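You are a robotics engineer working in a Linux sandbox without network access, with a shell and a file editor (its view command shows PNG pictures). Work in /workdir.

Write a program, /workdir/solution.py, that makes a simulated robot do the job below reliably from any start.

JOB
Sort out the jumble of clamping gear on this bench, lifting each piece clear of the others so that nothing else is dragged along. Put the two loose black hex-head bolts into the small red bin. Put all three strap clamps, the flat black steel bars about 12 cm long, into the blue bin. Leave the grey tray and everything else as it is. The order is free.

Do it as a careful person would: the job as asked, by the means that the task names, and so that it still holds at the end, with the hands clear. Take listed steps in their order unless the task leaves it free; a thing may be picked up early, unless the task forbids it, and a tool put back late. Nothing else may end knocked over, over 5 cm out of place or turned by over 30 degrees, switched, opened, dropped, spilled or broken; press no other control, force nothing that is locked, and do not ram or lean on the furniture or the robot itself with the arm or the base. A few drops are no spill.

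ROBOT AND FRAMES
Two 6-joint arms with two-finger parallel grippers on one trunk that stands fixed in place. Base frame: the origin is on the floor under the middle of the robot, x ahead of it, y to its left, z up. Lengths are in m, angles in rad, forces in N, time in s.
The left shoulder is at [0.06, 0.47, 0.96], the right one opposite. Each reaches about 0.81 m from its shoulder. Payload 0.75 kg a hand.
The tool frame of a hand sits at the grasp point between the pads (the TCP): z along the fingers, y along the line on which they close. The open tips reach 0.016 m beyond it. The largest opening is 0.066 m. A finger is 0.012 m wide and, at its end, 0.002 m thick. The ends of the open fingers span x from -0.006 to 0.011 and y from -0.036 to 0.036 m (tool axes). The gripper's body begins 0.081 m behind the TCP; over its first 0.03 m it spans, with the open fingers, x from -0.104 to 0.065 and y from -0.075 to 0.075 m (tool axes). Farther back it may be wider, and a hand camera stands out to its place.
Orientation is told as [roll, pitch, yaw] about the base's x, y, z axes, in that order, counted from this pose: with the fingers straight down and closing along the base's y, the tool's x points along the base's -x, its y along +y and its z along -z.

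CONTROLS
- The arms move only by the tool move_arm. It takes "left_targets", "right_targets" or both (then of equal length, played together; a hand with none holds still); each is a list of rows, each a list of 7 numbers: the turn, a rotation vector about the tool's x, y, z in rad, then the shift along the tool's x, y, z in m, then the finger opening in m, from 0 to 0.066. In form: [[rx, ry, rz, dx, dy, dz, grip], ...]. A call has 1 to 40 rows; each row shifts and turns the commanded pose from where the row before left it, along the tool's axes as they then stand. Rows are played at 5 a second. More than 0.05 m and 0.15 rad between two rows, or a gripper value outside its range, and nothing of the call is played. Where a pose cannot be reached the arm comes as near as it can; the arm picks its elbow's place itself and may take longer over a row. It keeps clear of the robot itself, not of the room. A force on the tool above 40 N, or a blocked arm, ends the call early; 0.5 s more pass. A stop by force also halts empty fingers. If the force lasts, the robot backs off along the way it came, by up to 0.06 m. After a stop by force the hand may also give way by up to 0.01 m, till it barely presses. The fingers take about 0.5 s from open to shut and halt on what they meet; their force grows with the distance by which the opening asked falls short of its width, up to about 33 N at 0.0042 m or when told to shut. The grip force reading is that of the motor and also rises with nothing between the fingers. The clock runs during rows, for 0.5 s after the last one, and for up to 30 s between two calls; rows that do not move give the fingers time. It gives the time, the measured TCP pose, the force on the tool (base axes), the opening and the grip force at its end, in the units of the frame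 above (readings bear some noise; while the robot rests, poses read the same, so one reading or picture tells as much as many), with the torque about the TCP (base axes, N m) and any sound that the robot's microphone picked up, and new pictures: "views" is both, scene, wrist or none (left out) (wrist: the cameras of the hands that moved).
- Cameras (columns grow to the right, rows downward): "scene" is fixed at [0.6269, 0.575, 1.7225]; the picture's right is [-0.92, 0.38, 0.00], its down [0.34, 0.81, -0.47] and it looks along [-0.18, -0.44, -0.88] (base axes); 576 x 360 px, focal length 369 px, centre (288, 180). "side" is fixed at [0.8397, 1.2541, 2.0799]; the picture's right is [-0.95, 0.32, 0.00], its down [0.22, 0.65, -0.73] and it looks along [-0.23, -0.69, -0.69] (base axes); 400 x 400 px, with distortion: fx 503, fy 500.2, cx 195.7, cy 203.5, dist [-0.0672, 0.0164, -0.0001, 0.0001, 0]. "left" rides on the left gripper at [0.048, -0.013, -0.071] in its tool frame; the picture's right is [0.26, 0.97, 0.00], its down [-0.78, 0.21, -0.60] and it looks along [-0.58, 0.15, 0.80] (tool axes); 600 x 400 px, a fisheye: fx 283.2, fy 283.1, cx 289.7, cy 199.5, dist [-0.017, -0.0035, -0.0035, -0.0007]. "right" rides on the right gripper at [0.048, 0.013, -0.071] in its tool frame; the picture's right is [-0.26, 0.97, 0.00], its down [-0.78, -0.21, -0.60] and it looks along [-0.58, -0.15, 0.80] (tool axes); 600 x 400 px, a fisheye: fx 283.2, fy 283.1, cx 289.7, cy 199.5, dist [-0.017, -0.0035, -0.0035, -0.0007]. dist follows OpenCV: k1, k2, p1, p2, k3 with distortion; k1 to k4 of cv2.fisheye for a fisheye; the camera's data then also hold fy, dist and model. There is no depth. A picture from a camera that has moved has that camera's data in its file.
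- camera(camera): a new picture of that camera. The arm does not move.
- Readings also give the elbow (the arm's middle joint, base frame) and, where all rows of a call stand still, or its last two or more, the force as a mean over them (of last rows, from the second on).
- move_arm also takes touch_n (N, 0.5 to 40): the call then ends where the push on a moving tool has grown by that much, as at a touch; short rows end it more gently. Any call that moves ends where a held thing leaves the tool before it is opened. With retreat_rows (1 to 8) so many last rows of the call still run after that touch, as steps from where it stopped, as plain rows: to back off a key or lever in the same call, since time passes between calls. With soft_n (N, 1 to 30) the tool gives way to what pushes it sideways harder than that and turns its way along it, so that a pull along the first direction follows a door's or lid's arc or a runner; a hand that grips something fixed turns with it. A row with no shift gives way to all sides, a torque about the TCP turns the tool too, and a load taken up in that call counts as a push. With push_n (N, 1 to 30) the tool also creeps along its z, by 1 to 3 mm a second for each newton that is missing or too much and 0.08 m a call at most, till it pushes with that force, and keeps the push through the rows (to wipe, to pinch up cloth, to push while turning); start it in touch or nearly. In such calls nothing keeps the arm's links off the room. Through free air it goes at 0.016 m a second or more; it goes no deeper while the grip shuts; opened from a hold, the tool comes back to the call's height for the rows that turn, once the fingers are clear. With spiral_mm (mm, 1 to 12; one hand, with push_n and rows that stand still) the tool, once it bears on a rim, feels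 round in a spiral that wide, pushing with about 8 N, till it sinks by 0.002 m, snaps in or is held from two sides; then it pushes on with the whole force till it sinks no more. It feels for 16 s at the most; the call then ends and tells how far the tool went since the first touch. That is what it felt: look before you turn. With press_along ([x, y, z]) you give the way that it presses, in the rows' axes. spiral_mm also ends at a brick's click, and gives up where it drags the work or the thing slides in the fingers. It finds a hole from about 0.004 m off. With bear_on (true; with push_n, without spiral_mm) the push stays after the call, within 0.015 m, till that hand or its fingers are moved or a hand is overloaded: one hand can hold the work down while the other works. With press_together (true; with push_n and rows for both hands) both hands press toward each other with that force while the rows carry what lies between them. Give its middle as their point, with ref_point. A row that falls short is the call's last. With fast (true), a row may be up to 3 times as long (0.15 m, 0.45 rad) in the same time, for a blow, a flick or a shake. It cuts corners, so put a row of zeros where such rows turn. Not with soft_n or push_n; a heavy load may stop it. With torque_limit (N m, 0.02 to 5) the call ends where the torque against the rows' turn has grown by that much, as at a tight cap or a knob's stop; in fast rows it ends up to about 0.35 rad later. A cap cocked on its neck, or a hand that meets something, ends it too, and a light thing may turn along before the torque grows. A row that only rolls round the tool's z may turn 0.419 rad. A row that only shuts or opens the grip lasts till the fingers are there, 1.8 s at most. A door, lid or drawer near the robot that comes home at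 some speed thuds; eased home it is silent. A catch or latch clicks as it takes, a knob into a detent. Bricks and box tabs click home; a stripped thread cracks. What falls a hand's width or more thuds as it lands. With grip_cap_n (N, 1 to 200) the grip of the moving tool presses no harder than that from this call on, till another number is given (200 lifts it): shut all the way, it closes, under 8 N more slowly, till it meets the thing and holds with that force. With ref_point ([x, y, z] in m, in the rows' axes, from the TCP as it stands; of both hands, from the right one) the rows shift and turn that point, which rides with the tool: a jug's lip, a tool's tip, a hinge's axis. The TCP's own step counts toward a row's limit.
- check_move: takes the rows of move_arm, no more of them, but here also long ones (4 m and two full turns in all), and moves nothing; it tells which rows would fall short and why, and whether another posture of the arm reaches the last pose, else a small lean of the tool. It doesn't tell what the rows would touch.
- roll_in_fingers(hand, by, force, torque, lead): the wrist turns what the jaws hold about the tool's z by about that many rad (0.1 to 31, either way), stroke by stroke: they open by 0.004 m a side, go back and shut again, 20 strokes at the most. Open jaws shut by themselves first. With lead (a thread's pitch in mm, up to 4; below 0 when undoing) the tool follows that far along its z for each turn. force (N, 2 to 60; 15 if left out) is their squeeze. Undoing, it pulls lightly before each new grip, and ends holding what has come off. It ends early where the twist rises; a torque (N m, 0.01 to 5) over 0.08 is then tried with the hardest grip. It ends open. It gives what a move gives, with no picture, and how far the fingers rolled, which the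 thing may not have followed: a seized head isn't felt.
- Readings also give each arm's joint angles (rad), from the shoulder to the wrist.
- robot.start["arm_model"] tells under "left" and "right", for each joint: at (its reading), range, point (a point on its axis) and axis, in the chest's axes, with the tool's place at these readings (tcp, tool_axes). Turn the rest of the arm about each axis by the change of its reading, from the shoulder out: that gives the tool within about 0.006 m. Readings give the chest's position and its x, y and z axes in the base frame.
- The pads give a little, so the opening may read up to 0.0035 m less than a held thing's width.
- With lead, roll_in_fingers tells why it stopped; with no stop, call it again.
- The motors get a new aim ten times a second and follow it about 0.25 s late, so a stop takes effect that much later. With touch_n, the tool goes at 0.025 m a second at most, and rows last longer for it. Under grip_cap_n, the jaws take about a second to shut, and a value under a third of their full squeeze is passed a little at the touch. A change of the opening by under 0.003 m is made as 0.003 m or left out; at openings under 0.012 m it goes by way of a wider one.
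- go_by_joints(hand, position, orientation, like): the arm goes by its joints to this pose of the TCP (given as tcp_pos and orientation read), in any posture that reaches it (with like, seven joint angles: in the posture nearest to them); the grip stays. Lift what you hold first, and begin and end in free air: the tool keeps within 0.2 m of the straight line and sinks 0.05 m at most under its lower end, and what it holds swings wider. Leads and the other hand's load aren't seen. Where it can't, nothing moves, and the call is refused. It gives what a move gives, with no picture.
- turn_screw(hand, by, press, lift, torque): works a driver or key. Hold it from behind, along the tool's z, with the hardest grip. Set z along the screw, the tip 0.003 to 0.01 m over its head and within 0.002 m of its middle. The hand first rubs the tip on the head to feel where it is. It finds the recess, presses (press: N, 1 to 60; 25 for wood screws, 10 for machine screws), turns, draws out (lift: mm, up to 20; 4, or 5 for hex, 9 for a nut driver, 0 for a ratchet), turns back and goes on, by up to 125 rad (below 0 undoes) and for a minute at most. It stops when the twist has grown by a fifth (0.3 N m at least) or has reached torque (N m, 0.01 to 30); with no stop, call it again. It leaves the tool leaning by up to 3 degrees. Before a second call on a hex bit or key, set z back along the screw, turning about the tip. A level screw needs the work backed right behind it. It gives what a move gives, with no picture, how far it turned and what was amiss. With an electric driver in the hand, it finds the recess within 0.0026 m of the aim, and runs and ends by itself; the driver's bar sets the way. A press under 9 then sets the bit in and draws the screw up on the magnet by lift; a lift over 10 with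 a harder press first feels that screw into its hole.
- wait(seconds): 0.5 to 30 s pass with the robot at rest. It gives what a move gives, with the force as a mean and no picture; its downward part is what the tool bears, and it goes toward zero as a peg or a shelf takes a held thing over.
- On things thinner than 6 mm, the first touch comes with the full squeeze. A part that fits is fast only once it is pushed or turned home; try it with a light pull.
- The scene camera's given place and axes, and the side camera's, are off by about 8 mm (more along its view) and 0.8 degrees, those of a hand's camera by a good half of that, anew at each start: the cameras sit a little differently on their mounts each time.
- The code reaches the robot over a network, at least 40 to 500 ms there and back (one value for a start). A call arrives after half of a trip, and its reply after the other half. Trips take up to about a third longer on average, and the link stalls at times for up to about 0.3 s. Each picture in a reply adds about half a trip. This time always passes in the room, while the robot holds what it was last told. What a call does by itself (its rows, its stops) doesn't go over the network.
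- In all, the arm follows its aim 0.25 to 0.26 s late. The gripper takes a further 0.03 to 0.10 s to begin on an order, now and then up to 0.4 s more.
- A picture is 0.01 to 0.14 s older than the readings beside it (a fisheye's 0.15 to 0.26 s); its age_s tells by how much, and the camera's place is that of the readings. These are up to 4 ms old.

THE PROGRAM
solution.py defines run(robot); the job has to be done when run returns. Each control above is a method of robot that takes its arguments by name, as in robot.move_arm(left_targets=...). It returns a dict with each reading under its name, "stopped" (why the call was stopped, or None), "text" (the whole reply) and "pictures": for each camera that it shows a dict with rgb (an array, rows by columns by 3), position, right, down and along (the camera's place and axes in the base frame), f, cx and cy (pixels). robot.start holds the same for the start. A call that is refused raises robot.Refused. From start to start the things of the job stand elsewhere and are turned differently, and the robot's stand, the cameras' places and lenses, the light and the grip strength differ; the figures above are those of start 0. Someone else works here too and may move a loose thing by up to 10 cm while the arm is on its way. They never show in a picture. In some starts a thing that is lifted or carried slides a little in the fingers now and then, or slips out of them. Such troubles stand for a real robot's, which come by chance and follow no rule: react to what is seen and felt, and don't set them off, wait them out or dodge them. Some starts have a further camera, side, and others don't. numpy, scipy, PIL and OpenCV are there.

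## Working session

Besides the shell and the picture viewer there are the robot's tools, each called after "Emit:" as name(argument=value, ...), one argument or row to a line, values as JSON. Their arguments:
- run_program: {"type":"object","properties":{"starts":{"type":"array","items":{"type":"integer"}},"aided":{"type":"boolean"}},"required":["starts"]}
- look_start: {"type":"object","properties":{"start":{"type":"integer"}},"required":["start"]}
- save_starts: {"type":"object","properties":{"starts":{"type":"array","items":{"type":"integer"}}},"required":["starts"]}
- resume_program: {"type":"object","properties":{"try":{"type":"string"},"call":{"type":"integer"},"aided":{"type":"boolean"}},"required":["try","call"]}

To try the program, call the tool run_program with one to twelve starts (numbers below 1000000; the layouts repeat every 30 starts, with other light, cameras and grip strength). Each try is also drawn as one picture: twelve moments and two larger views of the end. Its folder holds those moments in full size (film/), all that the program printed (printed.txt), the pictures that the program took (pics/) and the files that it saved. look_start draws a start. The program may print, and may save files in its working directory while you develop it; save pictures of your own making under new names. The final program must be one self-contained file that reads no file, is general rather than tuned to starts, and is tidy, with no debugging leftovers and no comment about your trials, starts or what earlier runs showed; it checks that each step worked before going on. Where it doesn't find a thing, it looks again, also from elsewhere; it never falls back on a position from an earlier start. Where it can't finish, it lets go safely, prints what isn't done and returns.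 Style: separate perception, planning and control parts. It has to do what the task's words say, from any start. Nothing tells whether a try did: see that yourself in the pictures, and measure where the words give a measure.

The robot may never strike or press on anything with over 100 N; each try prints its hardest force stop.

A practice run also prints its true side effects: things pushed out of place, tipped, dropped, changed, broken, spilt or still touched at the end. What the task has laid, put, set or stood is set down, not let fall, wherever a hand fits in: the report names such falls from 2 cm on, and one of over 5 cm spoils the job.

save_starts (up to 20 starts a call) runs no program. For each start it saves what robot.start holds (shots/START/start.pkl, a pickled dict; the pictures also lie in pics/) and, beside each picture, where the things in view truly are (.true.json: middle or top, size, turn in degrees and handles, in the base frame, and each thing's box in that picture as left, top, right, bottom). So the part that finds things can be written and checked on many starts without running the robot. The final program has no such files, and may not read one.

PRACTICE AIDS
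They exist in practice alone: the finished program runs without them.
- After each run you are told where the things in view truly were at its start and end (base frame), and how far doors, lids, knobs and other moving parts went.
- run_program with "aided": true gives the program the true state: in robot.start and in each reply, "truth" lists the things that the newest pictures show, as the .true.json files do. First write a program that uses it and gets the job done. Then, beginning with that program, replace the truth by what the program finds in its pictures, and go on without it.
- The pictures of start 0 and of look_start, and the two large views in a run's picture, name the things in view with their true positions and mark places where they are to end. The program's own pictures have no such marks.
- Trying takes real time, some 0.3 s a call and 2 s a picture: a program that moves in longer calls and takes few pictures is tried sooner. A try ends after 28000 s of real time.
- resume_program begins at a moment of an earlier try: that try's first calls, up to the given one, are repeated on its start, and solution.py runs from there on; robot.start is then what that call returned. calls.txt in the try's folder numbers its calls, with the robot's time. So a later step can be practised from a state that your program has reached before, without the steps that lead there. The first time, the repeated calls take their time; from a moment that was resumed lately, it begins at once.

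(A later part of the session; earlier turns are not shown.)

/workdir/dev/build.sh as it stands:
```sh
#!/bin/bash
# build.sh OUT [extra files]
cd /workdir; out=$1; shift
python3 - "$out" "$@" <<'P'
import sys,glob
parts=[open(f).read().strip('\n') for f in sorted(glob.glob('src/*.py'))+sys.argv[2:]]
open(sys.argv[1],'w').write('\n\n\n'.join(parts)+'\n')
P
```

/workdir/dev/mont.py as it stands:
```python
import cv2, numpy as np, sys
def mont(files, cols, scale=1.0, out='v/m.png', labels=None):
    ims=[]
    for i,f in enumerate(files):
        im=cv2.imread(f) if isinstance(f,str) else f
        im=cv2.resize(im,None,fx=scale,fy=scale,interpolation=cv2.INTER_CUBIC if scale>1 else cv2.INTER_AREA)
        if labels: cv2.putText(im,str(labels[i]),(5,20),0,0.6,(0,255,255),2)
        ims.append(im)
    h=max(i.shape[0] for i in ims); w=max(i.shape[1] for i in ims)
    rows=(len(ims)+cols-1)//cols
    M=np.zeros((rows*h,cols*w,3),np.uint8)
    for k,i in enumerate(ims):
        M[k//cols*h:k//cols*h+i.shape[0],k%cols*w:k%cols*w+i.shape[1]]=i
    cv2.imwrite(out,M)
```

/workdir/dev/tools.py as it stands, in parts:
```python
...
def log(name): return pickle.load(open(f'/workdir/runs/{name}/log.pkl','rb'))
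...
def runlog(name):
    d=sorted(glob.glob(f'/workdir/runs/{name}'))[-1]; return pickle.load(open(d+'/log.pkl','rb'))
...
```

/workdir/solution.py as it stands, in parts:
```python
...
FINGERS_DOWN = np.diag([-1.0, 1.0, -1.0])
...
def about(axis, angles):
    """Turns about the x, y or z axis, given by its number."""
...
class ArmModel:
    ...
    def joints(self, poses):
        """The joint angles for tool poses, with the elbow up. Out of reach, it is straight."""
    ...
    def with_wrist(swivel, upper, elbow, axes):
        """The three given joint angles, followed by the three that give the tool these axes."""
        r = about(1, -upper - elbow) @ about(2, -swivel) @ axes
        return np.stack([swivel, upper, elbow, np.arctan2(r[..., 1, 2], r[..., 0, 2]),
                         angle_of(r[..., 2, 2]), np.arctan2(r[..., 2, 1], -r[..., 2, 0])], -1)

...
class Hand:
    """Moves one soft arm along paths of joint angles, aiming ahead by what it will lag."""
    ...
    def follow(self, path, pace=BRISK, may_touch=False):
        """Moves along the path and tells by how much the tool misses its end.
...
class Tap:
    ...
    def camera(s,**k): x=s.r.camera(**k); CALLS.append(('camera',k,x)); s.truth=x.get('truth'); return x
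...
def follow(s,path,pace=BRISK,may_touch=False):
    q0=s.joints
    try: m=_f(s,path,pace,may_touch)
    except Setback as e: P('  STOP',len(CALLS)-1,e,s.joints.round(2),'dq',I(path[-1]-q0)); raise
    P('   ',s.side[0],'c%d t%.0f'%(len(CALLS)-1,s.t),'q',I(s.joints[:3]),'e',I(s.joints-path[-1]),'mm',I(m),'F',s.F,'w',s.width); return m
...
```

View /workdir/v/u1.png

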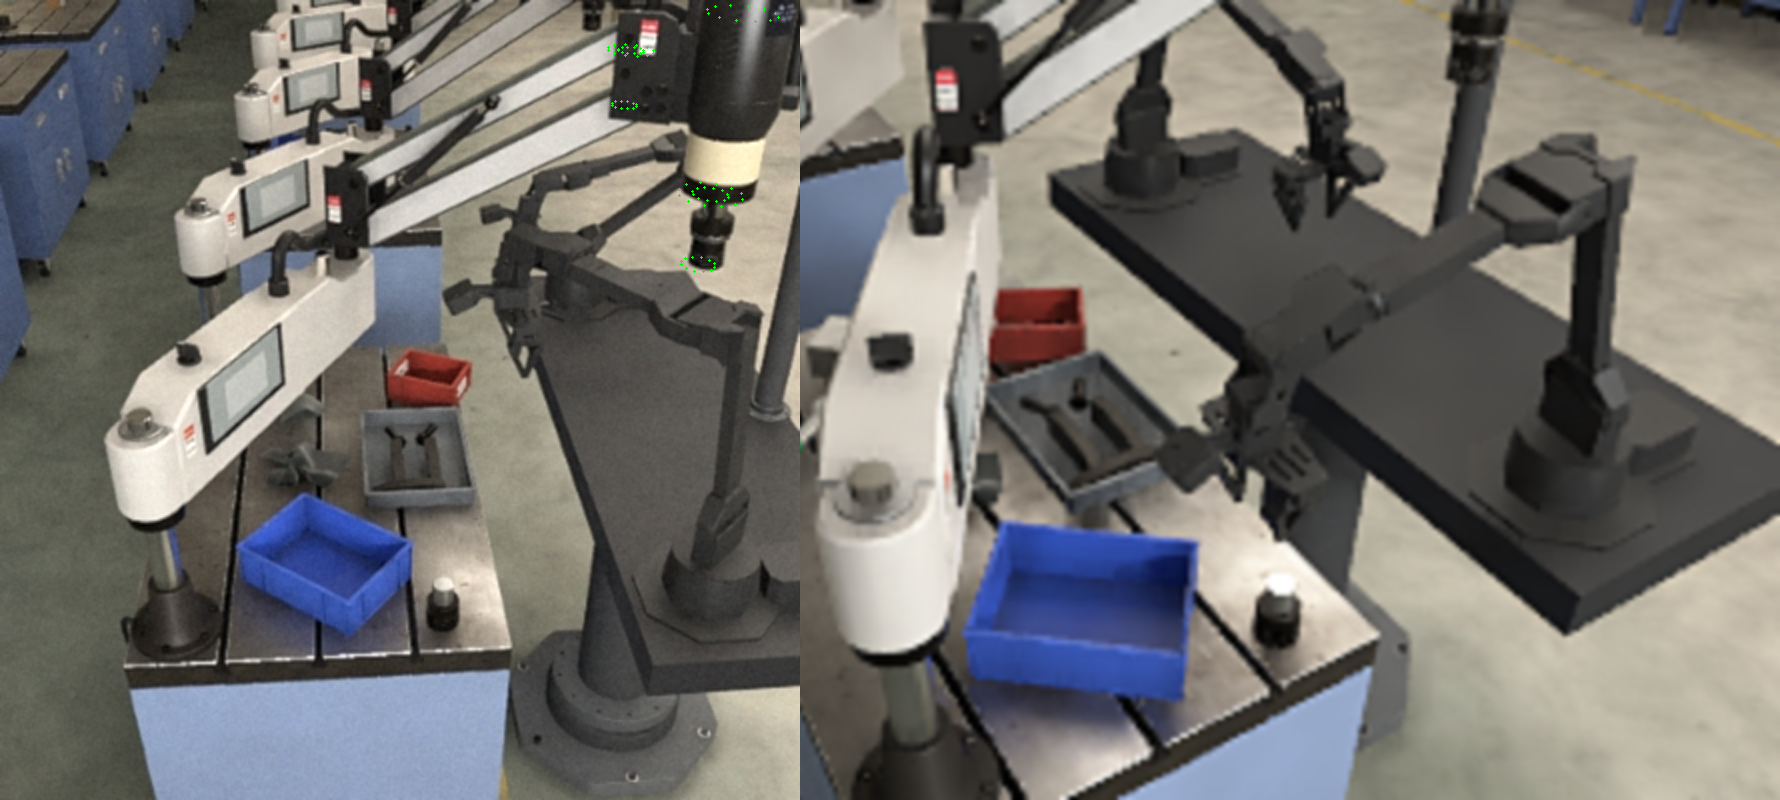

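```bash
cd /workdir/dev; export OMP_NUM_THREADS=1; python3 - <<'E'
from tools import *
F=[cv2.imread(f) for f in sorted(glob.glob('/workdir/runs/021_start129/film/*'))[:3]]
cv2.imwrite('/workdir/v/u1.png',np.hstack([cv2.resize(f[:150,:250],None,fx=2,fy=2,interpolation=cv2.INTER_CUBIC) for f in F]))
L,C=runlog('021_start129')
for i in (2,3,4): print(C[i][2]['text'][:900],'\n')
m=C[0][2]['arm_model']['right']; print(m)
E
```

```text
t: 32.2
left_tcp_pos: [0.4608, 0.4074, 0.9329]
left_orientation: [-0.005, 0.012, -0.002]
left_contact_force: [-1.5, 0.4, 2.9]
left_moment: [0.07, 0.27, 0.02]
left_gripper_width: 0.066
left_grasp_force: 0.0
left_joint angles: [0.152, 0.234, 0.0, 1.696, 0.009, 1.225, 0.145]
left_elbow: [0.1859, 0.4509, 1.2381]
right_tcp_pos: [0.0449, -0.3307, 0.9231]
right_orientation: [-0.009, -0.168, 1.693]
right_contact_force: [3.2, -10.3, -6.3]
right_moment: [0.35, 0.14, -0.01]
right_gripper_width: 0.066
right_grasp_force: 0.1
right_joint angles: [1.689, -0.826, 0.0, 2.691, -0.009, 1.108, 0.0]
right_elbow: [0.0811, -0.6489, 1.2071]
right joints allow a turn about the tool's z of: [2.967, -2.967]
chest position: [-0.0001, -0.0001, 0.9601]
chest axes: [[1.0, 0.0, 0.0], [0.0, 1.0, 0.0], [0.0, 0.0, 1.0]] 

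t: 39.2
left_tcp_pos: [0.4607, 0.4075, 0.9322]
left_orientation: [-0.005, 0.014, -0.002]
left_contact_force: [-1.7, 0.0, 3.3]
left_moment: [0.07, 0.15, 0.0]
left_gripper_width: 0.066
left_grasp_force: 0.0
left_joint angles: [0.15, 0.236, 0.0, 1.696, 0.009, 1.223, 0.145]
left_elbow: [0.1859, 0.4509, 1.2381]
right_tcp_pos: [0.0102, -0.0699, 0.9306]
right_orientation: [-0.002, 0.016, 1.702]
right_contact_force: [1.8, -15.0, -2.9]
right_moment: [0.41, 0.1, 0.0]
right_gripper_width: 0.066
right_grasp_force: 0.1
right_joint angles: [1.696, 0.232, 0.0, 1.709, -0.002, 1.22, -0.005]
right_elbow: [0.044, -0.3441, 1.2379]
right joints allow a turn about the tool's z of: [2.967, -2.967]
the right upper arm leant on something, up to 6 N
chest position: [-0.0001, -0.0001, 0.9601]
chest axes: [[1.0, 0.0, 0.0], [0.0, 1.0, 0.0], [0.0, 0.0, 1.0]] 

t: 47.2
left_tcp_pos: [0.4607, 0.4079, 0.9315]
left_orientation: [-0.005, 0.016, -0.002]
left_contact_force: [-2.7, -0.4, 1.9]
left_moment: [0.05, 0.12, 0.01]
left_gripper_width: 0.066
left_grasp_force: 0.0
left_joint angles: [0.15, 0.236, 0.0, 1.698, 0.009, 1.223, 0.145]
left_elbow: [0.1869, 0.4509, 1.2382]
right_tcp_pos: [0.4655, -0.4082, 0.9451]
right_orientation: [0.009, -0.009, -0.007]
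right_contact_force: [-5.9, -1.0, -5.9]
right_moment: [-0.11, -0.36, 0.02]
right_gripper_width: 0.066
right_grasp_force: 0.1
right_joint angles: [0.148, 0.22, 0.0, 1.674, 0.007, 1.237, 0.152]
right_elbow: [0.1821, -0.4519, 1.24]
right joints allow a turn about the tool's z of: [2.793, -3.142]
chest position: [-0.0001, -0.0001, 0.9601]
chest axes: [[1.0, 0.0, 0.0], [0.0, 1.0, 0.0], [0.0, 0.0, 1.0]] 

{'at': [0.00209, -0.89658, 0.0, 2.75326, -0.00314, 1.09781, 0.00314], 'range': [[-3.05433, 3.05433], [-1.81514, 1.22173], [0.0, 0.0], [0.03491, 3.10669], [-3.05433, 3.05433], [-1.8326, 2.19911], [-3.05433, 3.05433]], 'point': [[0.06, -0.47, -0.0481], [0.06, -0.47, 0.0], [0.06, -0.47, 0.0], [-0.1372, -0.4704, 0.2338], [0.0547, -0.47, 0.1774], [0.1506, -0.4698, 0.1492], [0.1701, -0.4701, 0.0463]], 'axis': [[0.0, 0.0, 1.0], [-0.0022, 1.0, 0.0], [0.0, 0.0, 0.0], [-0.0022, 1.0, 0.0], [0.9594, 0.0021, -0.2821], [-0.0031, 1.0, -0.0031], [0.1859, -0.0025, -0.9826]], 'slides': [False, False, False, False, False, False, False], 'tcp': [0.1878, -0.4703, -0.0471], 'tool_axes': [[-0.9824, 0.0003, -0.1867], [0.0007, 1.0, -0.0024], [0.1867, -0.0025, -0.9824]]}
```

View /workdir/v/u1.png

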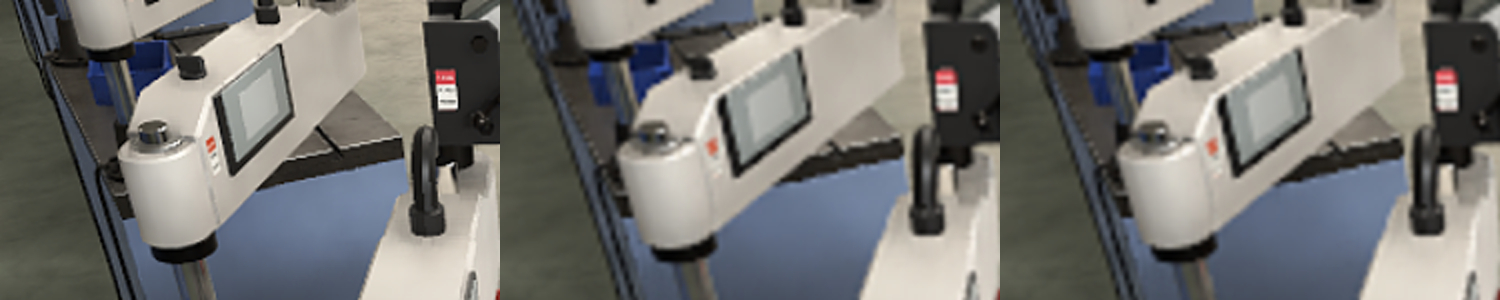

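```bash
cd /workdir/dev; export OMP_NUM_THREADS=1; python3 - <<'E'
from tools import *
import os,re,collections
known=('t:','left_','right_','chest','left joints','right joints')
for d in sorted(glob.glob('/workdir/runs/0[12]*/log.pkl')):
    n=d.split('/')[-2]
    if n<'014': continue
    L,C=pickle.load(open(d,'rb'))
    for i,(k,a,r) in enumerate(C):
        if k=='move':
            for l in r['text'].splitlines():
                if not l.startswith(known) and 'passed its limit' not in l: print(n,i,l[:110])
E
cat > exp7.py <<'E'
def run(robot):
    L,R=Hand(robot,'left'),Hand(robot,'right')
    q=L.arm.with_wrist(-.5,.42,1.2,about(2,-1.9)@about(1,-1.1)@FINGERS_DOWN)
    q=L.arm.with_wrist(-.3,.42,1.5,about(2,-2.0)@about(1,-1.5)@FINGERS_DOWN)
    L.follow([q])
    mv=robot.move_arm
    def show(tag):
        T=robot.camera(camera='left')['truth']
        print(tag,R.joints[:3].round(3),[(t['name'][-14:],t['centre'],t.get('size')) for t in T if ('rear' in t['name'] and ('chuck' in t['name'] or tag=='0')) or ('holder' in t['name'] and t['centre'][1]<-.2)])
    show('0')
    s=-1.37; q=R.joints.copy(); q[0]=s; R.follow([q]); show('sw')
    for u in np.arange(-.5,.55,.1):
        R.follow([R.arm.with_wrist(s,u,1.88-u,about(2,s)@FINGERS_DOWN)]); show('u')
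E
cd ..; dev/build.sh solution.py dev/exp7.py
```

```text
014_start22 13 stopped in row 9 (left hand): the held thing left the tool; the commanded pose is now the measured one
015_start17 46 stopped in row 4 (left hand): the held thing left the tool; the commanded pose is now the measured one
015_start18 76 stops so far: 1, the hardest at 40 N
015_start18 78 stops so far: 1, the hardest at 40 N
015_start18 80 stops so far: 1, the hardest at 40 N
015_start18 81 stops so far: 1, the hardest at 40 N
015_start18 82 stops so far: 1, the hardest at 40 N
015_start18 83 stops so far: 1, the hardest at 40 N
015_start18 84 stops so far: 1, the hardest at 40 N
015_start18 85 stops so far: 1, the hardest at 40 N
015_start18 86 stops so far: 1, the hardest at 40 N
015_start18 88 stops so far: 1, the hardest at 40 N
015_start18 89 stops so far: 1, the hardest at 40 N
015_start18 90 stops so far: 1, the hardest at 40 N
015_start18 92 stops so far: 1, the hardest at 40 N
015_start18 94 stops so far: 1, the hardest at 40 N
015_start18 95 stops so far: 1, the hardest at 40 N
015_start18 96 stops so far: 1, the hardest at 40 N
015_start18 98 stops so far: 1, the hardest at 40 N
015_start18 100 stops so far: 1, the hardest at 40 N
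015_start18 102 stops so far: 1, the hardest at 40 N
015_start18 103 stops so far: 1, the hardest at 40 N
015_start18 104 stops so far: 1, the hardest at 40 N
015_start18 105 stops so far: 1, the hardest at 40 N
015_start18 106 stops so far: 1, the hardest at 40 N
015_start18 107 stops so far: 1, the hardest at 40 N
015_start18 108 stops so far: 1, the hardest at 40 N
015_start18 109 stops so far: 1, the hardest at 40 N
015_start18 110 stops so far: 1, the hardest at 40 N
015_start18 112 stops so far: 1, the hardest at 40 N
015_start18 113 stops so far: 1, the hardest at 40 N
015_start18 115 stops so far: 1, the hardest at 40 N
015_start18 117 stops so far: 1, the hardest at 40 N
015_start18 118 stops so far: 1, the hardest at 40 N
015_start18 119 stops so far: 1, the hardest at 40 N
015_start18 121 stops so far: 1, the hardest at 40 N
015_start18 123 stops so far: 1, the hardest at 40 N
015_start18 125 stops so far: 1, the hardest at 40 N
015_start18 126 stops so far: 1, the hardest at 40 N
015_start18 127 stops so far: 1, the hardest at 40 N
015_start18 128 stops so far: 1, the hardest at 40 N
015_start18 129 stops so far: 1, the hardest at 40 N
015_start18 130 stops so far: 1, the hardest at 40 N
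015_start18 131 stops so far: 1, the hardest at 40 N
015_start18 132 stops so far: 1, the hardest at 40 N
015_start18 133 stops so far: 1, the hardest at 40 N
015_start18 135 stops so far: 1, the hardest at 40 N
016_start2 43 stops so far: 1, the hardest at 40 N
016_start2 45 stops so far: 1, the hardest at 40 N
016_start2 46 stops so far: 1, the hardest at 40 N
016_start2 47 stops so far: 1, the hardest at 40 N
016_start2 48 stops so far: 1, the hardest at 40 N
016_start2 49 stops so far: 1, the hardest at 40 N
016_start2 50 stops so far: 1, the hardest at 40 N
016_start2 51 stops so far: 1, the hardest at 40 N
016_start2 52 stops so far: 1, the hardest at 40 N
016_start2 53 stops so far: 1, the hardest at 40 N
016_start2 54 stops so far: 1, the hardest at 40 N
016_start2 55 stops so far: 1, the hardest at 40 N
016_start2 57 stops so far: 1, the hardest at 40 N
016_start2 58 stops so far: 1, the hardest at 40 N
016_start2 60 stops so far: 1, the hardest at 40 N
016_start2 62 stops so far: 1, the hardest at 40 N
016_start2 64 stops so far: 1, the hardest at 40 N
016_start2 66 stops so far: 1, the hardest at 40 N
016_start2 67 stops so far: 1, the hardest at 40 N
016_start2 68 stops so far: 1, the hardest at 40 N
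016_start2 69 stops so far: 1, the hardest at 40 N
016_start2 70 stops so far: 1, the hardest at 40 N
016_start2 71 stops so far: 1, the hardest at 40 N
016_start2 72 stops so far: 1, the hardest at 40 N
016_start2 73 stops so far: 1, the hardest at 40 N
016_start2 74 stops so far: 1, the hardest at 40 N
016_start2 75 stops so far: 1, the hardest at 40 N
016_start2 76 stops so far: 1, the hardest at 40 N
016_start2 78 stops so far: 1, the hardest at 40 N
016_start2 80 stops so far: 1, the hardest at 40 N
016_start2 81 stops so far: 1, the hardest at 40 N
016_start2 82 stops so far: 1, the hardest at 40 N
016_start2 84 stops so far: 1, the hardest at 40 N
016_start2 86 stops so far: 1, the hardest at 40 N
016_start2 88 stops so far: 1, the hardest at 40 N
016_start2 89 stops so far: 1, the hardest at 40 N
016_start2 90 stops so far: 1, the hardest at 40 N
016_start2 91 stops so far: 1, the hardest at 40 N
016_start2 92 stops so far: 1, the hardest at 40 N
016_start2 93 stops so far: 1, the hardest at 40 N
016_start2 94 stops so far: 1, the hardest at 40 N
016_start2 95 stops so far: 1, the hardest at 40 N
016_start2 97 stops so far: 1, the hardest at 40 N
016_start2 98 stops so far: 1, the hardest at 40 N
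016_start2 100 stops so far: 1, the hardest at 40 N
016_start2 102 stops so far: 1, the hardest at 40 N
016_start2 103 stops so far: 1, the hardest at 40 N
016_start2 104 stops so far: 1, the hardest at 40 N
016_start2 106 stops so far: 1, the hardest at 40 N
016_start2 108 stops so far: 1, the hardest at 40 N
016_start2 110 stops so far: 1, the hardest at 40 N
016_start2 111 stops so far: 1, the hardest at 40 N
016_start2 112 stops so far: 1, the hardest at 40 N
016_start2 113 stops so far: 1, the hardest at 40 N
016_start2 114 stops so far: 1, the hardest at 40 N
016_start2 115 stops so far: 1, the hardest at 40 N
016_start2 116 stops so far: 1, the hardest at 40 N
016_start2 117 stops so far: 1, the hardest at 40 N
016_start2 118 stops so far: 1, the hardest at 40 N
016_start2 119 stops so far: 1, the hardest at 40 N
016_start2 121 stops so far: 1, the hardest at 40 N
016_start2 123 stops so far: 1, the hardest at 40 N
016_start2 125 stops so far: 1, the hardest at 40 N
016_start2 126 stops so far: 1, the hardest at 40 N
016_start2 127 stops so far: 1, the hardest at 40 N
016_start2 129 stops so far: 1, the hardest at 40 N
016_start2 131 stops so far: 1, the hardest at 40 N
016_start2 133 stops so far: 1, the hardest at 40 N
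016_start2 134 stops so far: 1, the hardest at 40 N
016_start2 135 stops so far: 1, the hardest at 40 N
016_start2 136 stops so far: 1, the hardest at 40 N
016_start2 137 stops so far: 1, the hardest at 40 N
016_start2 138 stops so far: 1, the hardest at 40 N
016_start2 139 stops so far: 1, the hardest at 40 N
016_start2 140 stops so far: 1, the hardest at 40 N
016_start2 141 stops so far: 1, the hardest at 40 N
016_start2 143 stops so far: 1, the hardest at 40 N
016_start8 15 stops so far: 1, the hardest at 40 N
016_start8 17 stops so far: 1, the hardest at 40 N
016_start8 19 stops so far: 1, the hardest at 40 N
016_start8 21 stops so far: 1, the hardest at 40 N
016_start8 23 stops so far: 1, the hardest at 40 N
016_start8 25 stops so far: 1, the hardest at 40 N
016_start8 26 stops so far: 1, the hardest at 40 N
016_start8 27 stops so far: 1, the hardest at 40 N
016_start8 28 stops so far: 1, the hardest at 40 N
016_start8 29 stops so far: 1, the hardest at 40 N
016_start8 30 stops so far: 1, the hardest at 40 N
016_start8 31 stops so far: 1, the hardest at 40 N
016_start8 32 stops so far: 1, the hardest at 40 N
016_start8 33 stops so far: 1, the hardest at 40 N
016_start8 35 stops so far: 1, the hardest at 40 N
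016_start8 37 stops so far: 1, the hardest at 40 N
016_start8 39 stops so far: 1, the hardest at 40 N
016_start8 40 stops so far: 1, the hardest at 40 N
016_start8 41 stops so far: 1, the hardest at 40 N
016_start8 43 stops so far: 1, the hardest at 40 N
016_start8 45 stops so far: 1, the hardest at 40 N
016_start8 47 stops so far: 2, the hardest at 40 N
016_start8 49 stops so far: 3, the hardest at 40 N
016_start8 50 stops so far: 3, the hardest at 40 N
016_start8 56 stops so far: 3, the hardest at 40 N
016_start8 57 stops so far: 3, the hardest at 40 N
016_start8 58 stops so far: 3, the hardest at 40 N
016_start8 59 stops so far: 3, the hardest at 40 N
016_start8 60 stops so far: 3, the hardest at 40 N
016_start8 61 stops so far: 3, the hardest at 40 N
016_start8 62 stops so far: 4, the hardest at 40 N
016_start8 63 stops so far: 4, the hardest at 40 N
016_start8 64 stops so far: 4, the hardest at 40 N
016_start8 66 stops so far: 4, the hardest at 40 N
016_start8 68 stops so far: 4, the hardest at 40 N
016_start8 69 stops so far: 4, the hardest at 40 N
016_start8 70 stops so far: 4, the hardest at 40 N
016_start8 71 stops so far: 4, the hardest at 40 N
016_start8 72 stops so far: 4, the hardest at 40 N
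016_start8 73 stops so far: 4, the hardest at 40 N
016_start8 74 stops so far: 4, the hardest at 40 N
016_start8 75 stops so far: 4, the hardest at 40 N
016_start8 76 stops so far: 4, the hardest at 40 N
016_start8 77 stops so far: 4, the hardest at 40 N
016_start8 78 stops so far: 4, the hardest at 40 N
016_start8 80 stops so far: 4, the hardest at 40 N
016_start8 82 stops so far: 4, the hardest at 40 N
016_start8 83 stops so far: 4, the hardest at 40 N
016_start8 84 stops so far: 4, the hardest at 40 N
016_start8 86 stops so far: 4, the hardest at 40 N
016_start8 88 stops so far: 4, the hardest at 40 N
016_start8 90 stops so far: 4, the hardest at 40 N
016_start8 91 stops so far: 4, the hardest at 40 N
016_start8 92 stops so far: 4, the hardest at 40 N
016_start8 93 stops so far: 4, the hardest at 40 N
016_start8 94 stops so far: 4, the hardest at 40 N
016_start8 95 stops so far: 4, the hardest at 40 N
016_start8 96 stops so far: 4, the hardest at 40 N
016_start8 97 stops so far: 4, the hardest at 40 N
016_start8 99 stops so far: 5, the hardest at 40 N
016_start8 100 stops so far: 5, the hardest at 40 N
016_start8 101 stops so far: 5, the hardest at 40 N
016_start8 102 stops so far: 5, the hardest at 40 N
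016_start8 104 stops so far: 5, the hardest at 40 N
016_start8 106 stops so far: 5, the hardest at 40 N
016_start8 107 stops so far: 5, the hardest at 40 N
016_start8 108 stops so far: 5, the hardest at 40 N
016_start8 110 stops so far: 5, the hardest at 40 N
016_start8 112 stops so far: 5, the hardest at 40 N
016_start8 114 stops so far: 5, the hardest at 40 N
016_start8 115 stops so far: 5, the hardest at 40 N
016_start8 116 stops so far: 5, the hardest at 40 N
016_start8 117 stops so far: 5, the hardest at 40 N
016_start8 118 stops so far: 5, the hardest at 40 N
016_start8 119 stops so far: 5, the hardest at 40 N
016_start8 120 stops so far: 5, the hardest at 40 N
016_start8 121 stops so far: 5, the hardest at 40 N
016_start8 122 stops so far: 5, the hardest at 40 N
016_start8 124 stops so far: 5, the hardest at 40 N
016_start8 125 stops so far: 5, the hardest at 40 N
016_start8 127 stops so far: 5, the hardest at 40 N
016_start8 129 stops so far: 5, the hardest at 40 N
016_start8 130 stops so far: 5, the hardest at 40 N
016_start8 131 stops so far: 5, the hardest at 40 N
016_start8 133 stops so far: 5, the hardest at 40 N
016_start8 135 stops so far: 5, the hardest at 40 N
016_start8 137 stops so far: 5, the hardest at 40 N
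016_start8 138 stops so far: 5, the hardest at 40 N
016_start8 139 stops so far: 5, the hardest at 40 N
016_start8 140 stops so far: 5, the hardest at 40 N
016_start8 141 stops so far: 5, the hardest at 40 N
016_start8 142 stops so far: 5, the hardest at 40 N
016_start8 143 stops so far: 5, the hardest at 40 N
016_start8 144 stops so far: 5, the hardest at 40 N
016_start8 145 stops so far: 5, the hardest at 40 N
016_start8 146 stops so far: 5, the hardest at 40 N
016_start8 148 stops so far: 5, the hardest at 40 N
017_start48 20 stops so far: 1, the hardest at 40 N
017_start48 21 stops so far: 2, the hardest at 40 N
017_start48 22 stops so far: 3, the hardest at 40 N
017_start48 23 stops so far: 3, the hardest at 40 N
017_start48 24 stops so far: 3, the hardest at 40 N
017_start48 25 stops so far: 3, the hardest at 40 N
017_start48 26 stops so far: 3, the hardest at 40 N
017_start48 27 stops so far: 3, the hardest at 40 N
017_start48 28 stops so far: 3, the hardest at 40 N
017_start48 29 stops so far: 3, the hardest at 40 N
017_start48 31 stops so far: 4, the hardest at 40 N
017_start48 32 stops so far: 4, the hardest at 40 N
017_start48 34 stops so far: 4, the hardest at 40 N
017_start48 36 stops so far: 4, the hardest at 40 N
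017_start48 37 stops so far: 4, the hardest at 40 N
017_start48 38 stops so far: 4, the hardest at 40 N
017_start48 40 stops so far: 4, the hardest at 40 N
017_start48 42 stops so far: 4, the hardest at 40 N
017_start48 44 stops so far: 4, the hardest at 40 N
017_start48 45 stops so far: 4, the hardest at 40 N
017_start48 46 stops so far: 4, the hardest at 40 N
017_start48 47 stops so far: 4, the hardest at 40 N
017_start48 48 stops so far: 4, the hardest at 40 N
017_start48 49 stops so far: 4, the hardest at 40 N
017_start48 51 stops so far: 5, the hardest at 40 N
017_start48 52 stops so far: 6, the hardest at 40 N
017_start48 53 stops so far: 6, the hardest at 40 N
017_start48 54 stops so far: 6, the hardest at 40 N
017_start48 56 stops so far: 6, the hardest at 40 N
017_start48 58 stops so far: 6, the hardest at 40 N
017_start48 60 stops so far: 6, the hardest at 40 N
017_start48 62 stops so far: 6, the hardest at 40 N
017_start48 64 stops so far: 6, the hardest at 40 N
017_start48 65 stops so far: 6, the hardest at 40 N
017_start48 66 stops so far: 6, the hardest at 40 N
017_start48 67 stops so far: 6, the hardest at 40 N
017_start48 68 stops so far: 6, the hardest at 40 N
017_start48 69 stops so far: 6, the hardest at 40 N
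017_start48 70 stops so far: 6, the hardest at 40 N
017_start48 71 stops so far: 6, the hardest at 40 N
017_start48 72 stops so far: 6, the hardest at 40 N
017_start48 73 stops so far: 6, the hardest at 40 N
017_start48 74 stops so far: 6, the hardest at 40 N
017_start48 76 stops so far: 6, the hardest at 40 N
017_start48 78 stops so far: 6, the hardest at 40 N
017_start48 79 stops so far: 6, the hardest at 40 N
017_start48 80 stops so far: 6, the hardest at 40 N
017_start48 82 stops so far: 6, the hardest at 40 N
017_start48 84 stops so far: 6, the hardest at 40 N
017_start48 86 stops so far: 6, the hardest at 40 N
017_start48 87 stops so far: 6, the hardest at 40 N
017_start48 88 stops so far: 6, the hardest at 40 N
017_start48 89 stops so far: 6, the hardest at 40 N
017_start48 90 stops so far: 6, the hardest at 40 N
017_start48 91 stops so far: 6, the hardest at 40 N
017_start48 92 stops so far: 6, the hardest at 40 N
017_start48 93 stops so far: 6, the hardest at 40 N
017_start48 94 stops so far: 6, the hardest at 40 N
017_start48 96 stops so far: 7, the hardest at 40 N
017_start48 97 stops so far: 7, the hardest at 40 N
017_start48 99 stops so far: 7, the hardest at 40 N
017_start48 101 stops so far: 7, the hardest at 40 N
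017_start48 103 stops so far: 7, the hardest at 40 N
017_start48 104 stops so far: 7, the hardest at 40 N
017_start48 106 stops so far: 7, the hardest at 40 N
017_start48 108 stops so far: 7, the hardest at 40 N
017_start48 109 stops so far: 7, the hardest at 40 N
< truncated lines 289-374 >
...3 stops so far: 3, the hardest at 40 N
017_start8 115 stops so far: 3, the hardest at 40 N
017_start8 117 stops so far: 3, the hardest at 40 N
017_start8 118 stops so far: 3, the hardest at 40 N
017_start8 120 stops so far: 3, the hardest at 40 N
017_start8 122 stops so far: 3, the hardest at 40 N
017_start8 123 stops so far: 3, the hardest at 40 N
017_start8 124 stops so far: 3, the hardest at 40 N
017_start8 126 stops so far: 4, the hardest at 40 N
017_start8 127 stops so far: 5, the hardest at 40 N
017_start8 128 stops so far: 5, the hardest at 40 N
017_start8 130 stops so far: 6, the hardest at 40 N
017_start8 131 stops so far: 6, the hardest at 40 N
017_start8 133 stops so far: 6, the hardest at 40 N
017_start8 134 stops so far: 6, the hardest at 40 N
017_start8 135 stops so far: 6, the hardest at 40 N
017_start8 136 stops so far: 6, the hardest at 40 N
017_start8 137 stops so far: 6, the hardest at 40 N
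017_start8 138 stops so far: 6, the hardest at 40 N
017_start8 139 stops so far: 6, the hardest at 40 N
017_start8 140 stops so far: 6, the hardest at 40 N
017_start8 141 stops so far: 6, the hardest at 40 N
017_start8 142 stops so far: 6, the hardest at 40 N
017_start8 144 stops so far: 6, the hardest at 40 N
017_start8 145 stops so far: 6, the hardest at 40 N
017_start8 146 stops so far: 6, the hardest at 40 N
017_start8 147 stops so far: 6, the hardest at 40 N
017_start8 149 stops so far: 6, the hardest at 40 N
017_start8 151 stops so far: 6, the hardest at 40 N
017_start8 152 stops so far: 6, the hardest at 40 N
017_start8 153 stops so far: 6, the hardest at 40 N
017_start8 155 stops so far: 6, the hardest at 40 N
017_start8 157 stops so far: 6, the hardest at 40 N
017_start8 159 stops so far: 6, the hardest at 40 N
017_start8 160 stops so far: 6, the hardest at 40 N
017_start8 161 stops so far: 6, the hardest at 40 N
017_start8 162 stops so far: 6, the hardest at 40 N
017_start8 163 stops so far: 6, the hardest at 40 N
017_start8 164 stops so far: 6, the hardest at 40 N
017_start8 165 stops so far: 6, the hardest at 40 N
017_start8 166 stops so far: 6, the hardest at 40 N
017_start8 167 stops so far: 6, the hardest at 40 N
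017_start8 168 stops so far: 6, the hardest at 40 N
017_start8 169 stops so far: 6, the hardest at 40 N
017_start8 171 stops so far: 6, the hardest at 40 N
017_start8 173 stops so far: 6, the hardest at 40 N
017_start8 175 stops so far: 6, the hardest at 40 N
017_start8 176 stops so far: 6, the hardest at 40 N
017_start8 177 stops so far: 6, the hardest at 40 N
017_start8 179 stops so far: 6, the hardest at 40 N
017_start8 181 stops so far: 6, the hardest at 40 N
017_start8 183 stops so far: 6, the hardest at 40 N
017_start8 184 stops so far: 6, the hardest at 40 N
017_start8 185 stops so far: 6, the hardest at 40 N
017_start8 186 stops so far: 6, the hardest at 40 N
017_start8 187 stops so far: 6, the hardest at 40 N
017_start8 188 stops so far: 6, the hardest at 40 N
017_start8 189 stops so far: 6, the hardest at 40 N
017_start8 190 stops so far: 6, the hardest at 40 N
017_start8 191 stops so far: 6, the hardest at 40 N
017_start8 193 stops so far: 6, the hardest at 40 N
018_start38 60 stopped in row 3 (left hand): the held thing left the tool; the commanded pose is now the measured one
018_start38 87 stopped in row 9 (left hand): the held thing left the tool; the commanded pose is now the measured one
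018_start4 13 stopped in row 9 (left hand): the held thing left the tool; the commanded pose is now the measured one
020_start99 1 the right upper arm leant on something, up to 32 N
020_start99 1 hardest press of base, trunk or arm so far: 32 N
020_start99 2 hardest press of base, trunk or arm so far: 32 N
020_start99 4 hardest press of base, trunk or arm so far: 32 N
020_start99 6 hardest press of base, trunk or arm so far: 32 N
020_start99 7 hardest press of base, trunk or arm so far: 32 N
020_start99 9 hardest press of base, trunk or arm so far: 32 N
020_start99 11 hardest press of base, trunk or arm so far: 32 N
020_start99 12 hardest press of base, trunk or arm so far: 32 N
020_start99 13 hardest press of base, trunk or arm so far: 32 N
020_start99 15 hardest press of base, trunk or arm so far: 32 N
020_start99 17 hardest press of base, trunk or arm so far: 32 N
020_start99 19 hardest press of base, trunk or arm so far: 32 N
020_start99 20 hardest press of base, trunk or arm so far: 32 N
020_start99 21 hardest press of base, trunk or arm so far: 32 N
020_start99 22 hardest press of base, trunk or arm so far: 32 N
020_start99 23 hardest press of base, trunk or arm so far: 32 N
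020_start99 24 hardest press of base, trunk or arm so far: 32 N
020_start99 25 hardest press of base, trunk or arm so far: 32 N
020_start99 26 hardest press of base, trunk or arm so far: 32 N
020_start99 28 hardest press of base, trunk or arm so far: 32 N
020_start99 30 hardest press of base, trunk or arm so far: 32 N
020_start99 32 hardest press of base, trunk or arm so far: 32 N
020_start99 33 hardest press of base, trunk or arm so far: 32 N
020_start99 34 hardest press of base, trunk or arm so far: 32 N
020_start99 36 hardest press of base, trunk or arm so far: 32 N
020_start99 38 hardest press of base, trunk or arm so far: 32 N
020_start99 40 hardest press of base, trunk or arm so far: 32 N
020_start99 41 hardest press of base, trunk or arm so far: 32 N
020_start99 42 hardest press of base, trunk or arm so far: 32 N
020_start99 43 hardest press of base, trunk or arm so far: 32 N
020_start99 44 hardest press of base, trunk or arm so far: 32 N
020_start99 45 hardest press of base, trunk or arm so far: 32 N
020_start99 46 hardest press of base, trunk or arm so far: 32 N
020_start99 47 hardest press of base, trunk or arm so far: 32 N
020_start99 48 hardest press of base, trunk or arm so far: 32 N
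020_start99 49 hardest press of base, trunk or arm so far: 32 N
020_start99 51 hardest press of base, trunk or arm so far: 32 N
020_start99 53 hardest press of base, trunk or arm so far: 32 N
020_start99 55 hardest press of base, trunk or arm so far: 32 N
020_start99 56 hardest press of base, trunk or arm so far: 32 N
020_start99 57 hardest press of base, trunk or arm so far: 32 N
020_start99 58 hardest press of base, trunk or arm so far: 32 N
020_start99 59 hardest press of base, trunk or arm so far: 32 N
020_start99 60 hardest press of base, trunk or arm so far: 32 N
020_start99 61 hardest press of base, trunk or arm so far: 32 N
020_start99 62 hardest press of base, trunk or arm so far: 32 N
020_start99 63 hardest press of base, trunk or arm so far: 32 N
020_start99 64 hardest press of base, trunk or arm so far: 32 N
020_start99 65 hardest press of base, trunk or arm so far: 32 N
020_start99 67 hardest press of base, trunk or arm so far: 32 N
020_start99 69 hardest press of base, trunk or arm so far: 32 N
020_start99 70 hardest press of base, trunk or arm so far: 32 N
020_start99 71 hardest press of base, trunk or arm so far: 32 N
020_start99 73 hardest press of base, trunk or arm so far: 32 N
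020_start99 75 hardest press of base, trunk or arm so far: 32 N
020_start99 77 hardest press of base, trunk or arm so far: 32 N
020_start99 79 hardest press of base, trunk or arm so far: 32 N
020_start99 80 hardest press of base, trunk or arm so far: 32 N
020_start99 81 hardest press of base, trunk or arm so far: 32 N
020_start99 82 hardest press of base, trunk or arm so far: 32 N
020_start99 83 hardest press of base, trunk or arm so far: 32 N
020_start99 84 hardest press of base, trunk or arm so far: 32 N
020_start99 85 hardest press of base, trunk or arm so far: 32 N
020_start99 86 hardest press of base, trunk or arm so far: 32 N
020_start99 87 hardest press of base, trunk or arm so far: 32 N
020_start99 89 hardest press of base, trunk or arm so far: 32 N
020_start99 90 hardest press of base, trunk or arm so far: 32 N
020_start99 91 hardest press of base, trunk or arm so far: 32 N
020_start99 93 hardest press of base, trunk or arm so far: 32 N
020_start99 95 hardest press of base, trunk or arm so far: 32 N
020_start99 96 hardest press of base, trunk or arm so far: 32 N
020_start99 97 hardest press of base, trunk or arm so far: 32 N
020_start99 99 hardest press of base, trunk or arm so far: 32 N
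020_start99 101 hardest press of base, trunk or arm so far: 32 N
020_start99 103 hardest press of base, trunk or arm so far: 32 N
020_start99 104 hardest press of base, trunk or arm so far: 32 N
020_start99 105 hardest press of base, trunk or arm so far: 32 N
020_start99 106 hardest press of base, trunk or arm so far: 32 N
020_start99 107 hardest press of base, trunk or arm so far: 32 N
020_start99 108 hardest press of base, trunk or arm so far: 32 N
020_start99 109 hardest press of base, trunk or arm so far: 32 N
020_start99 110 hardest press of base, trunk or arm so far: 32 N
020_start99 112 hardest press of base, trunk or arm so far: 32 N
020_start99 113 hardest press of base, trunk or arm so far: 32 N
020_start99 115 hardest press of base, trunk or arm so far: 32 N
020_start99 117 hardest press of base, trunk or arm so far: 32 N
020_start99 118 hardest press of base, trunk or arm so far: 32 N
020_start99 119 hardest press of base, trunk or arm so far: 32 N
020_start99 119 stopped in row 9 (right hand): the held thing left the tool; the commanded pose is now the measured one
020_start99 120 hardest press of base, trunk or arm so far: 32 N
020_start99 121 hardest press of base, trunk or arm so far: 32 N
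020_start99 122 hardest press of base, trunk or arm so far: 32 N
020_start99 124 hardest press of base, trunk or arm so far: 32 N
020_start99 126 hardest press of base, trunk or arm so far: 32 N
020_start99 128 hardest press of base, trunk or arm so far: 32 N
020_start99 130 hardest press of base, trunk or arm so far: 32 N
020_start99 131 hardest press of base, trunk or arm so far: 32 N
020_start99 132 hardest press of base, trunk or arm so far: 32 N
020_start99 134 hardest press of base, trunk or arm so far: 32 N
020_start99 141 hardest press of base, trunk or arm so far: 32 N
020_start99 143 hardest press of base, trunk or arm so far: 32 N
020_start99 144 hardest press of base, trunk or arm so far: 32 N
020_start99 145 hardest press of base, trunk or arm so far: 32 N
020_start99 146 hardest press of base, trunk or arm so far: 32 N
020_start99 147 hardest press of base, trunk or arm so far: 32 N
020_start99 148 hardest press of base, trunk or arm so far: 32 N
020_start99 149 hardest press of base, trunk or arm so far: 32 N
020_start99 150 hardest press of base, trunk or arm so far: 32 N
020_start99 152 hardest press of base, trunk or arm so far: 32 N
020_start99 154 hardest press of base, trunk or arm so far: 32 N
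020_start99 156 hardest press of base, trunk or arm so far: 32 N
020_start99 157 hardest press of base, trunk or arm so far: 32 N
020_start99 158 hardest press of base, trunk or arm so far: 32 N
020_start99 160 hardest press of base, trunk or arm so far: 32 N
020_start99 162 hardest press of base, trunk or arm so far: 32 N
020_start99 164 hardest press of base, trunk or arm so far: 32 N
020_start99 166 hardest press of base, trunk or arm so far: 32 N
020_start99 167 hardest press of base, trunk or arm so far: 32 N
020_start99 168 hardest press of base, trunk or arm so far: 32 N
020_start99 169 hardest press of base, trunk or arm so far: 32 N
020_start99 170 hardest press of base, trunk or arm so far: 32 N
020_start99 171 hardest press of base, trunk or arm so far: 32 N
020_start99 172 hardest press of base, trunk or arm so far: 32 N
020_start99 173 hardest press of base, trunk or arm so far: 32 N
020_start99 174 hardest press of base, trunk or arm so far: 32 N
020_start99 176 hardest press of base, trunk or arm so far: 32 N
021_start110 12 stopped in row 8 (left hand): the held thing left the tool; the commanded pose is now the measured one
021_start113 14 stopped in row 5 (left hand): the held thing left the tool; the commanded pose is now the measured one
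021_start113 105 stops so far: 1, the hardest at 40 N
021_start113 106 stops so far: 2, the hardest at 40 N
021_start113 107 stops so far: 3, the hardest at 40 N
021_start113 108 stops so far: 4, the hardest at 40 N
021_start113 110 stops so far: 4, the hardest at 40 N
021_start113 112 stops so far: 4, the hardest at 40 N
021_start113 114 stops so far: 4, the hardest at 40 N
021_start113 115 stops so far: 4, the hardest at 40 N
021_start113 116 stops so far: 4, the hardest at 40 N
021_start113 117 stops so far: 4, the hardest at 40 N
021_start113 119 stops so far: 4, the hardest at 40 N
021_start113 120 stops so far: 4, the hardest at 40 N
021_start113 122 stops so far: 4, the hardest at 40 N
021_start113 123 stops so far: 4, the hardest at 40 N
021_start113 124 stops so far: 4, the hardest at 40 N
021_start113 125 stops so far: 4, the hardest at 40 N
021_start113 126 stops so far: 4, the hardest at 40 N
021_start113 127 stops so far: 4, the hardest at 40 N
021_start113 128 stops so far: 4, the hardest at 40 N
021_start113 129 stops so far: 4, the hardest at 40 N
021_start113 131 stops so far: 4, the hardest at 40 N
021_start113 132 stops so far: 4, the hardest at 40 N
021_start113 134 stops so far: 4, the hardest at 40 N
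021_start113 136 stops so far: 4, the hardest at 40 N
021_start113 137 stops so far: 4, the hardest at 40 N
021_start113 138 stops so far: 4, the hardest at 40 N
021_start113 140 stops so far: 4, the hardest at 40 N
021_start113 142 stops so far: 4, the hardest at 40 N
021_start113 144 stops so far: 4, the hardest at 40 N
021_start113 145 stops so far: 4, the hardest at 40 N
021_start113 146 stops so far: 4, the hardest at 40 N
021_start113 147 stops so far: 4, the hardest at 40 N
021_start113 148 stops so far: 4, the hardest at 40 N
021_start113 149 stops so far: 4, the hardest at 40 N
021_start113 150 stops so far: 4, the hardest at 40 N
021_start113 151 stops so far: 4, the hardest at 40 N
021_start113 152 stops so far: 4, the hardest at 40 N
021_start113 154 stops so far: 4, the hardest at 40 N
021_start113 156 stops so far: 4, the hardest at 40 N
021_start113 158 stops so far: 4, the hardest at 40 N
021_start113 159 stops so far: 4, the hardest at 40 N
021_start113 160 stops so far: 4, the hardest at 40 N
021_start113 162 stops so far: 4, the hardest at 40 N
021_start113 164 stops so far: 4, the hardest at 40 N
021_start113 166 stops so far: 4, the hardest at 40 N
021_start113 167 stops so far: 4, the hardest at 40 N
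021_start113 168 stops so far: 4, the hardest at 40 N
021_start113 169 stops so far: 4, the hardest at 40 N
021_start113 170 stops so far: 4, the hardest at 40 N
021_start113 171 stops so far: 4, the hardest at 40 N
021_start113 172 stops so far: 4, the hardest at 40 N
021_start113 173 stops so far: 4, the hardest at 40 N
021_start113 174 stops so far: 4, the hardest at 40 N
021_start113 176 stops so far: 4, the hardest at 40 N
021_start129 3 the right upper arm leant on something, up to 6 N
```

Emit:
run_program(
  starts=[9],
  aided=true,
)

```text
start 9: the program ran to its end; ended at 37 s after 26 calls; force stops 0; side effects: none; picture: runs/022_start9/film.png
truly, at the start (base frame, m): long hex bolt middle [0.425, -0.035, 0.791], turned -120.0 degrees; reject bin middle [0.406, -0.198, 0.806], turned -116.0 degrees; long hex bolt middle [0.488, -0.03, 0.791], turned -70.0 degrees; strap clamp middle [0.474, 0.147, 0.799], turned 180.0 degrees; parts bin middle [0.617, 0.336, 0.812], turned -129.0 degrees; strap clamp middle [0.425, 0.074, 0.799], turned -90.0 degrees; strap clamp middle [0.488, 0.074, 0.799], turned -90.0 degrees; empty tap holder middle [0.445, 0.44, 0.813], turned 180.0 degrees; first bench front tapping arm housing middle [0.707, 0.195, 1.095], turned to 0.0 degrees (shut -110.0, open 110.0); report tray middle [0.455, 0.04, 0.793], turned -90.0 degrees; first bench front tapping arm gas spring rod middle [0.504, 0.034, 1.283], turned to -0.0 degrees (shut -80.0, open 80.0); first bench front tapping arm lower bar middle [0.343, 0.05, 1.335], turned to -0.0 degrees (shut 9.0, open -56.0); first bench front tapping arm gas spring middle [0.413, 0.079, 1.385], slid to -0.0 (shut -0.12, open 0.12); first bench front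 tapping arm elbow middle [0.559, -0.055, 1.24], turned to -0.0 degrees (shut -64.0, open 236.0); shop rag middle [0.667, 0.049, 0.787], its own corners [[0.715, 0.082, 0.777], [0.635, 0.039, 0.777], [0.57, 0.01, 0.777], [0.742, 0.0, 0.777]], 49% lying open; first bench front tapping arm power switch middle [0.783, 0.33, 1.19], turned to 0.0 degrees (shut 0.0, open 90.0)
truly, at the end (base frame, m): long hex bolt middle [0.425, -0.035, 0.791], turned -120.0 degrees; reject bin middle [0.406, -0.198, 0.806], turned -116.0 degrees; long hex bolt middle [0.488, -0.03, 0.791], turned -70.0 degrees; strap clamp middle [0.474, 0.147, 0.799], turned 180.0 degrees; parts bin middle [0.617, 0.336, 0.812], turned -129.0 degrees; strap clamp middle [0.425, 0.074, 0.799], turned -90.0 degrees; strap clamp middle [0.488, 0.074, 0.799], turned -90.0 degrees; first bench front tapping arm lower bar middle [0.343, 0.05, 1.335], turned to -0.0 degrees (shut 9.0, open -56.0); first bench front tapping arm gas spring rod middle [0.504, 0.034, 1.283], turned to -0.0 degrees (shut -80.0, open 80.0); first bench front tapping arm gas spring middle [0.413, 0.079, 1.385], slid to -0.0 (shut -0.12, open 0.12); first bench front tapping arm elbow middle [0.559, -0.055, 1.24], turned to -0.0 degrees (shut -64.0, open 236.0); first bench front tapping arm upper bar middle [0.347, 0.049, 1.431], turned to -0.0 degrees (shut -61.0, open 14.0); first bench front tapping arm housing middle [0.707, 0.195, 1.095], turned to 0.0 degrees (shut -110.0, open 110.0); empty tap holder middle [0.04, 0.199, 1.273], turned -180.0 degrees; report tray middle [0.455, 0.04, 0.793], turned -90.0 degrees; first bench front tapping arm chuck middle [0.04, 0.199, 1.31], turned to -0.0 degrees (shut 0.0, open 360.0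)
truly, parts that move: first bench front tapping arm housing turns from -110 (shut) to 110 (open) degrees: 0 at the start, 0 to 0 on the way, 0 at the end; first bench front tapping arm gas spring rod turns from -80 (shut) to 80 (open) degrees: -0 at the start, -0 to -0 on the way, -0 at the end; first bench front tapping arm lower bar turns from 9 (shut) to -56 (open) degrees: -0 at the start, -0 to -0 on the way, -0 at the end; first bench front tapping arm gas spring slides from -120 (shut) to 120 (open) mm: -0 at the start, -0 to -0 on the way, -0 at the end; first bench front tapping arm elbow turns from -64 (shut) to 236 (open) degrees: -0 at the start, -0 to -0 on the way, -0 at the end; first bench front tapping arm power switch turns from 0 (shut) to 90 (open) degrees: 0 at the start, 0 to 0 on the way, 0 at the end; first bench front tapping arm upper bar turns from -61 (shut) to 14 (open) degrees: -0 at the start, -0 to -0 on the way, -0 at the end; first bench front tapping arm chuck turns from 0 (shut) to 360 (open) degrees: -0 at the start, -0 to -0 on the way, -0 at the end
0 [ 0.003 -0.702  2.558] []
sw [-1.37  -0.697  2.561] []
u [-1.373 -0.494  2.376] []
u [-1.369 -0.397  2.281] []
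u [-1.37  -0.291  2.175] []
u [-1.37  -0.199  2.081] []
u [-1.371 -0.1    1.979] []
u [-1.366e+00  1.000e-03  1.876e+00] []
u [-1.365  0.1    1.783] []
u [-1.365  0.206  1.676] []
u [-1.373  0.305  1.582] []
u [-1.374  0.405  1.477] []
u [-1.369  0.501  1.375] []
```

```bash
cd /workdir; ls runs/022_start9/ runs/022_start9/pics | tr '\n' ' '; grep -ic leant runs/022_start9/calls.txt; head -5 runs/022_start9/calls.txt | cut -c1-200; python3 - <<'E'
import cv2,glob,numpy as np
F=[cv2.imread(f) for f in sorted(glob.glob('/workdir/runs/022_start9/pics/*_left.png'))[1:]]
cv2.imwrite('/workdir/v/u1.png',np.hstack([F[0],F[7]]))
E
```

```text
runs/022_start9/: calls.txt film film.png pics printed.txt solution.py  runs/022_start9/pics: 000_left.json 000_left.png 000_right.json 000_right.png 000_scene.json 000_scene.png 000_side.json 000_side.png 003_left.json 003_left.png 006_left.json 006_left.png 008_left.json 008_left.png 010_left.json 010_left.png 013_left.json 013_left.png 015_left.json 015_left.png 018_left.json 018_left.png 020_left.json 020_left.png 022_left.json 022_left.png 025_left.json 025_left.png 027_left.json 027_left.png 029_left.json 029_left.png 032_left.json 032_left.png 0
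1 5.1 s move_arm
2 5.4 s camera
3 12.8 s move_arm
4 13.1 s camera
5 15.4 s move_arm
```

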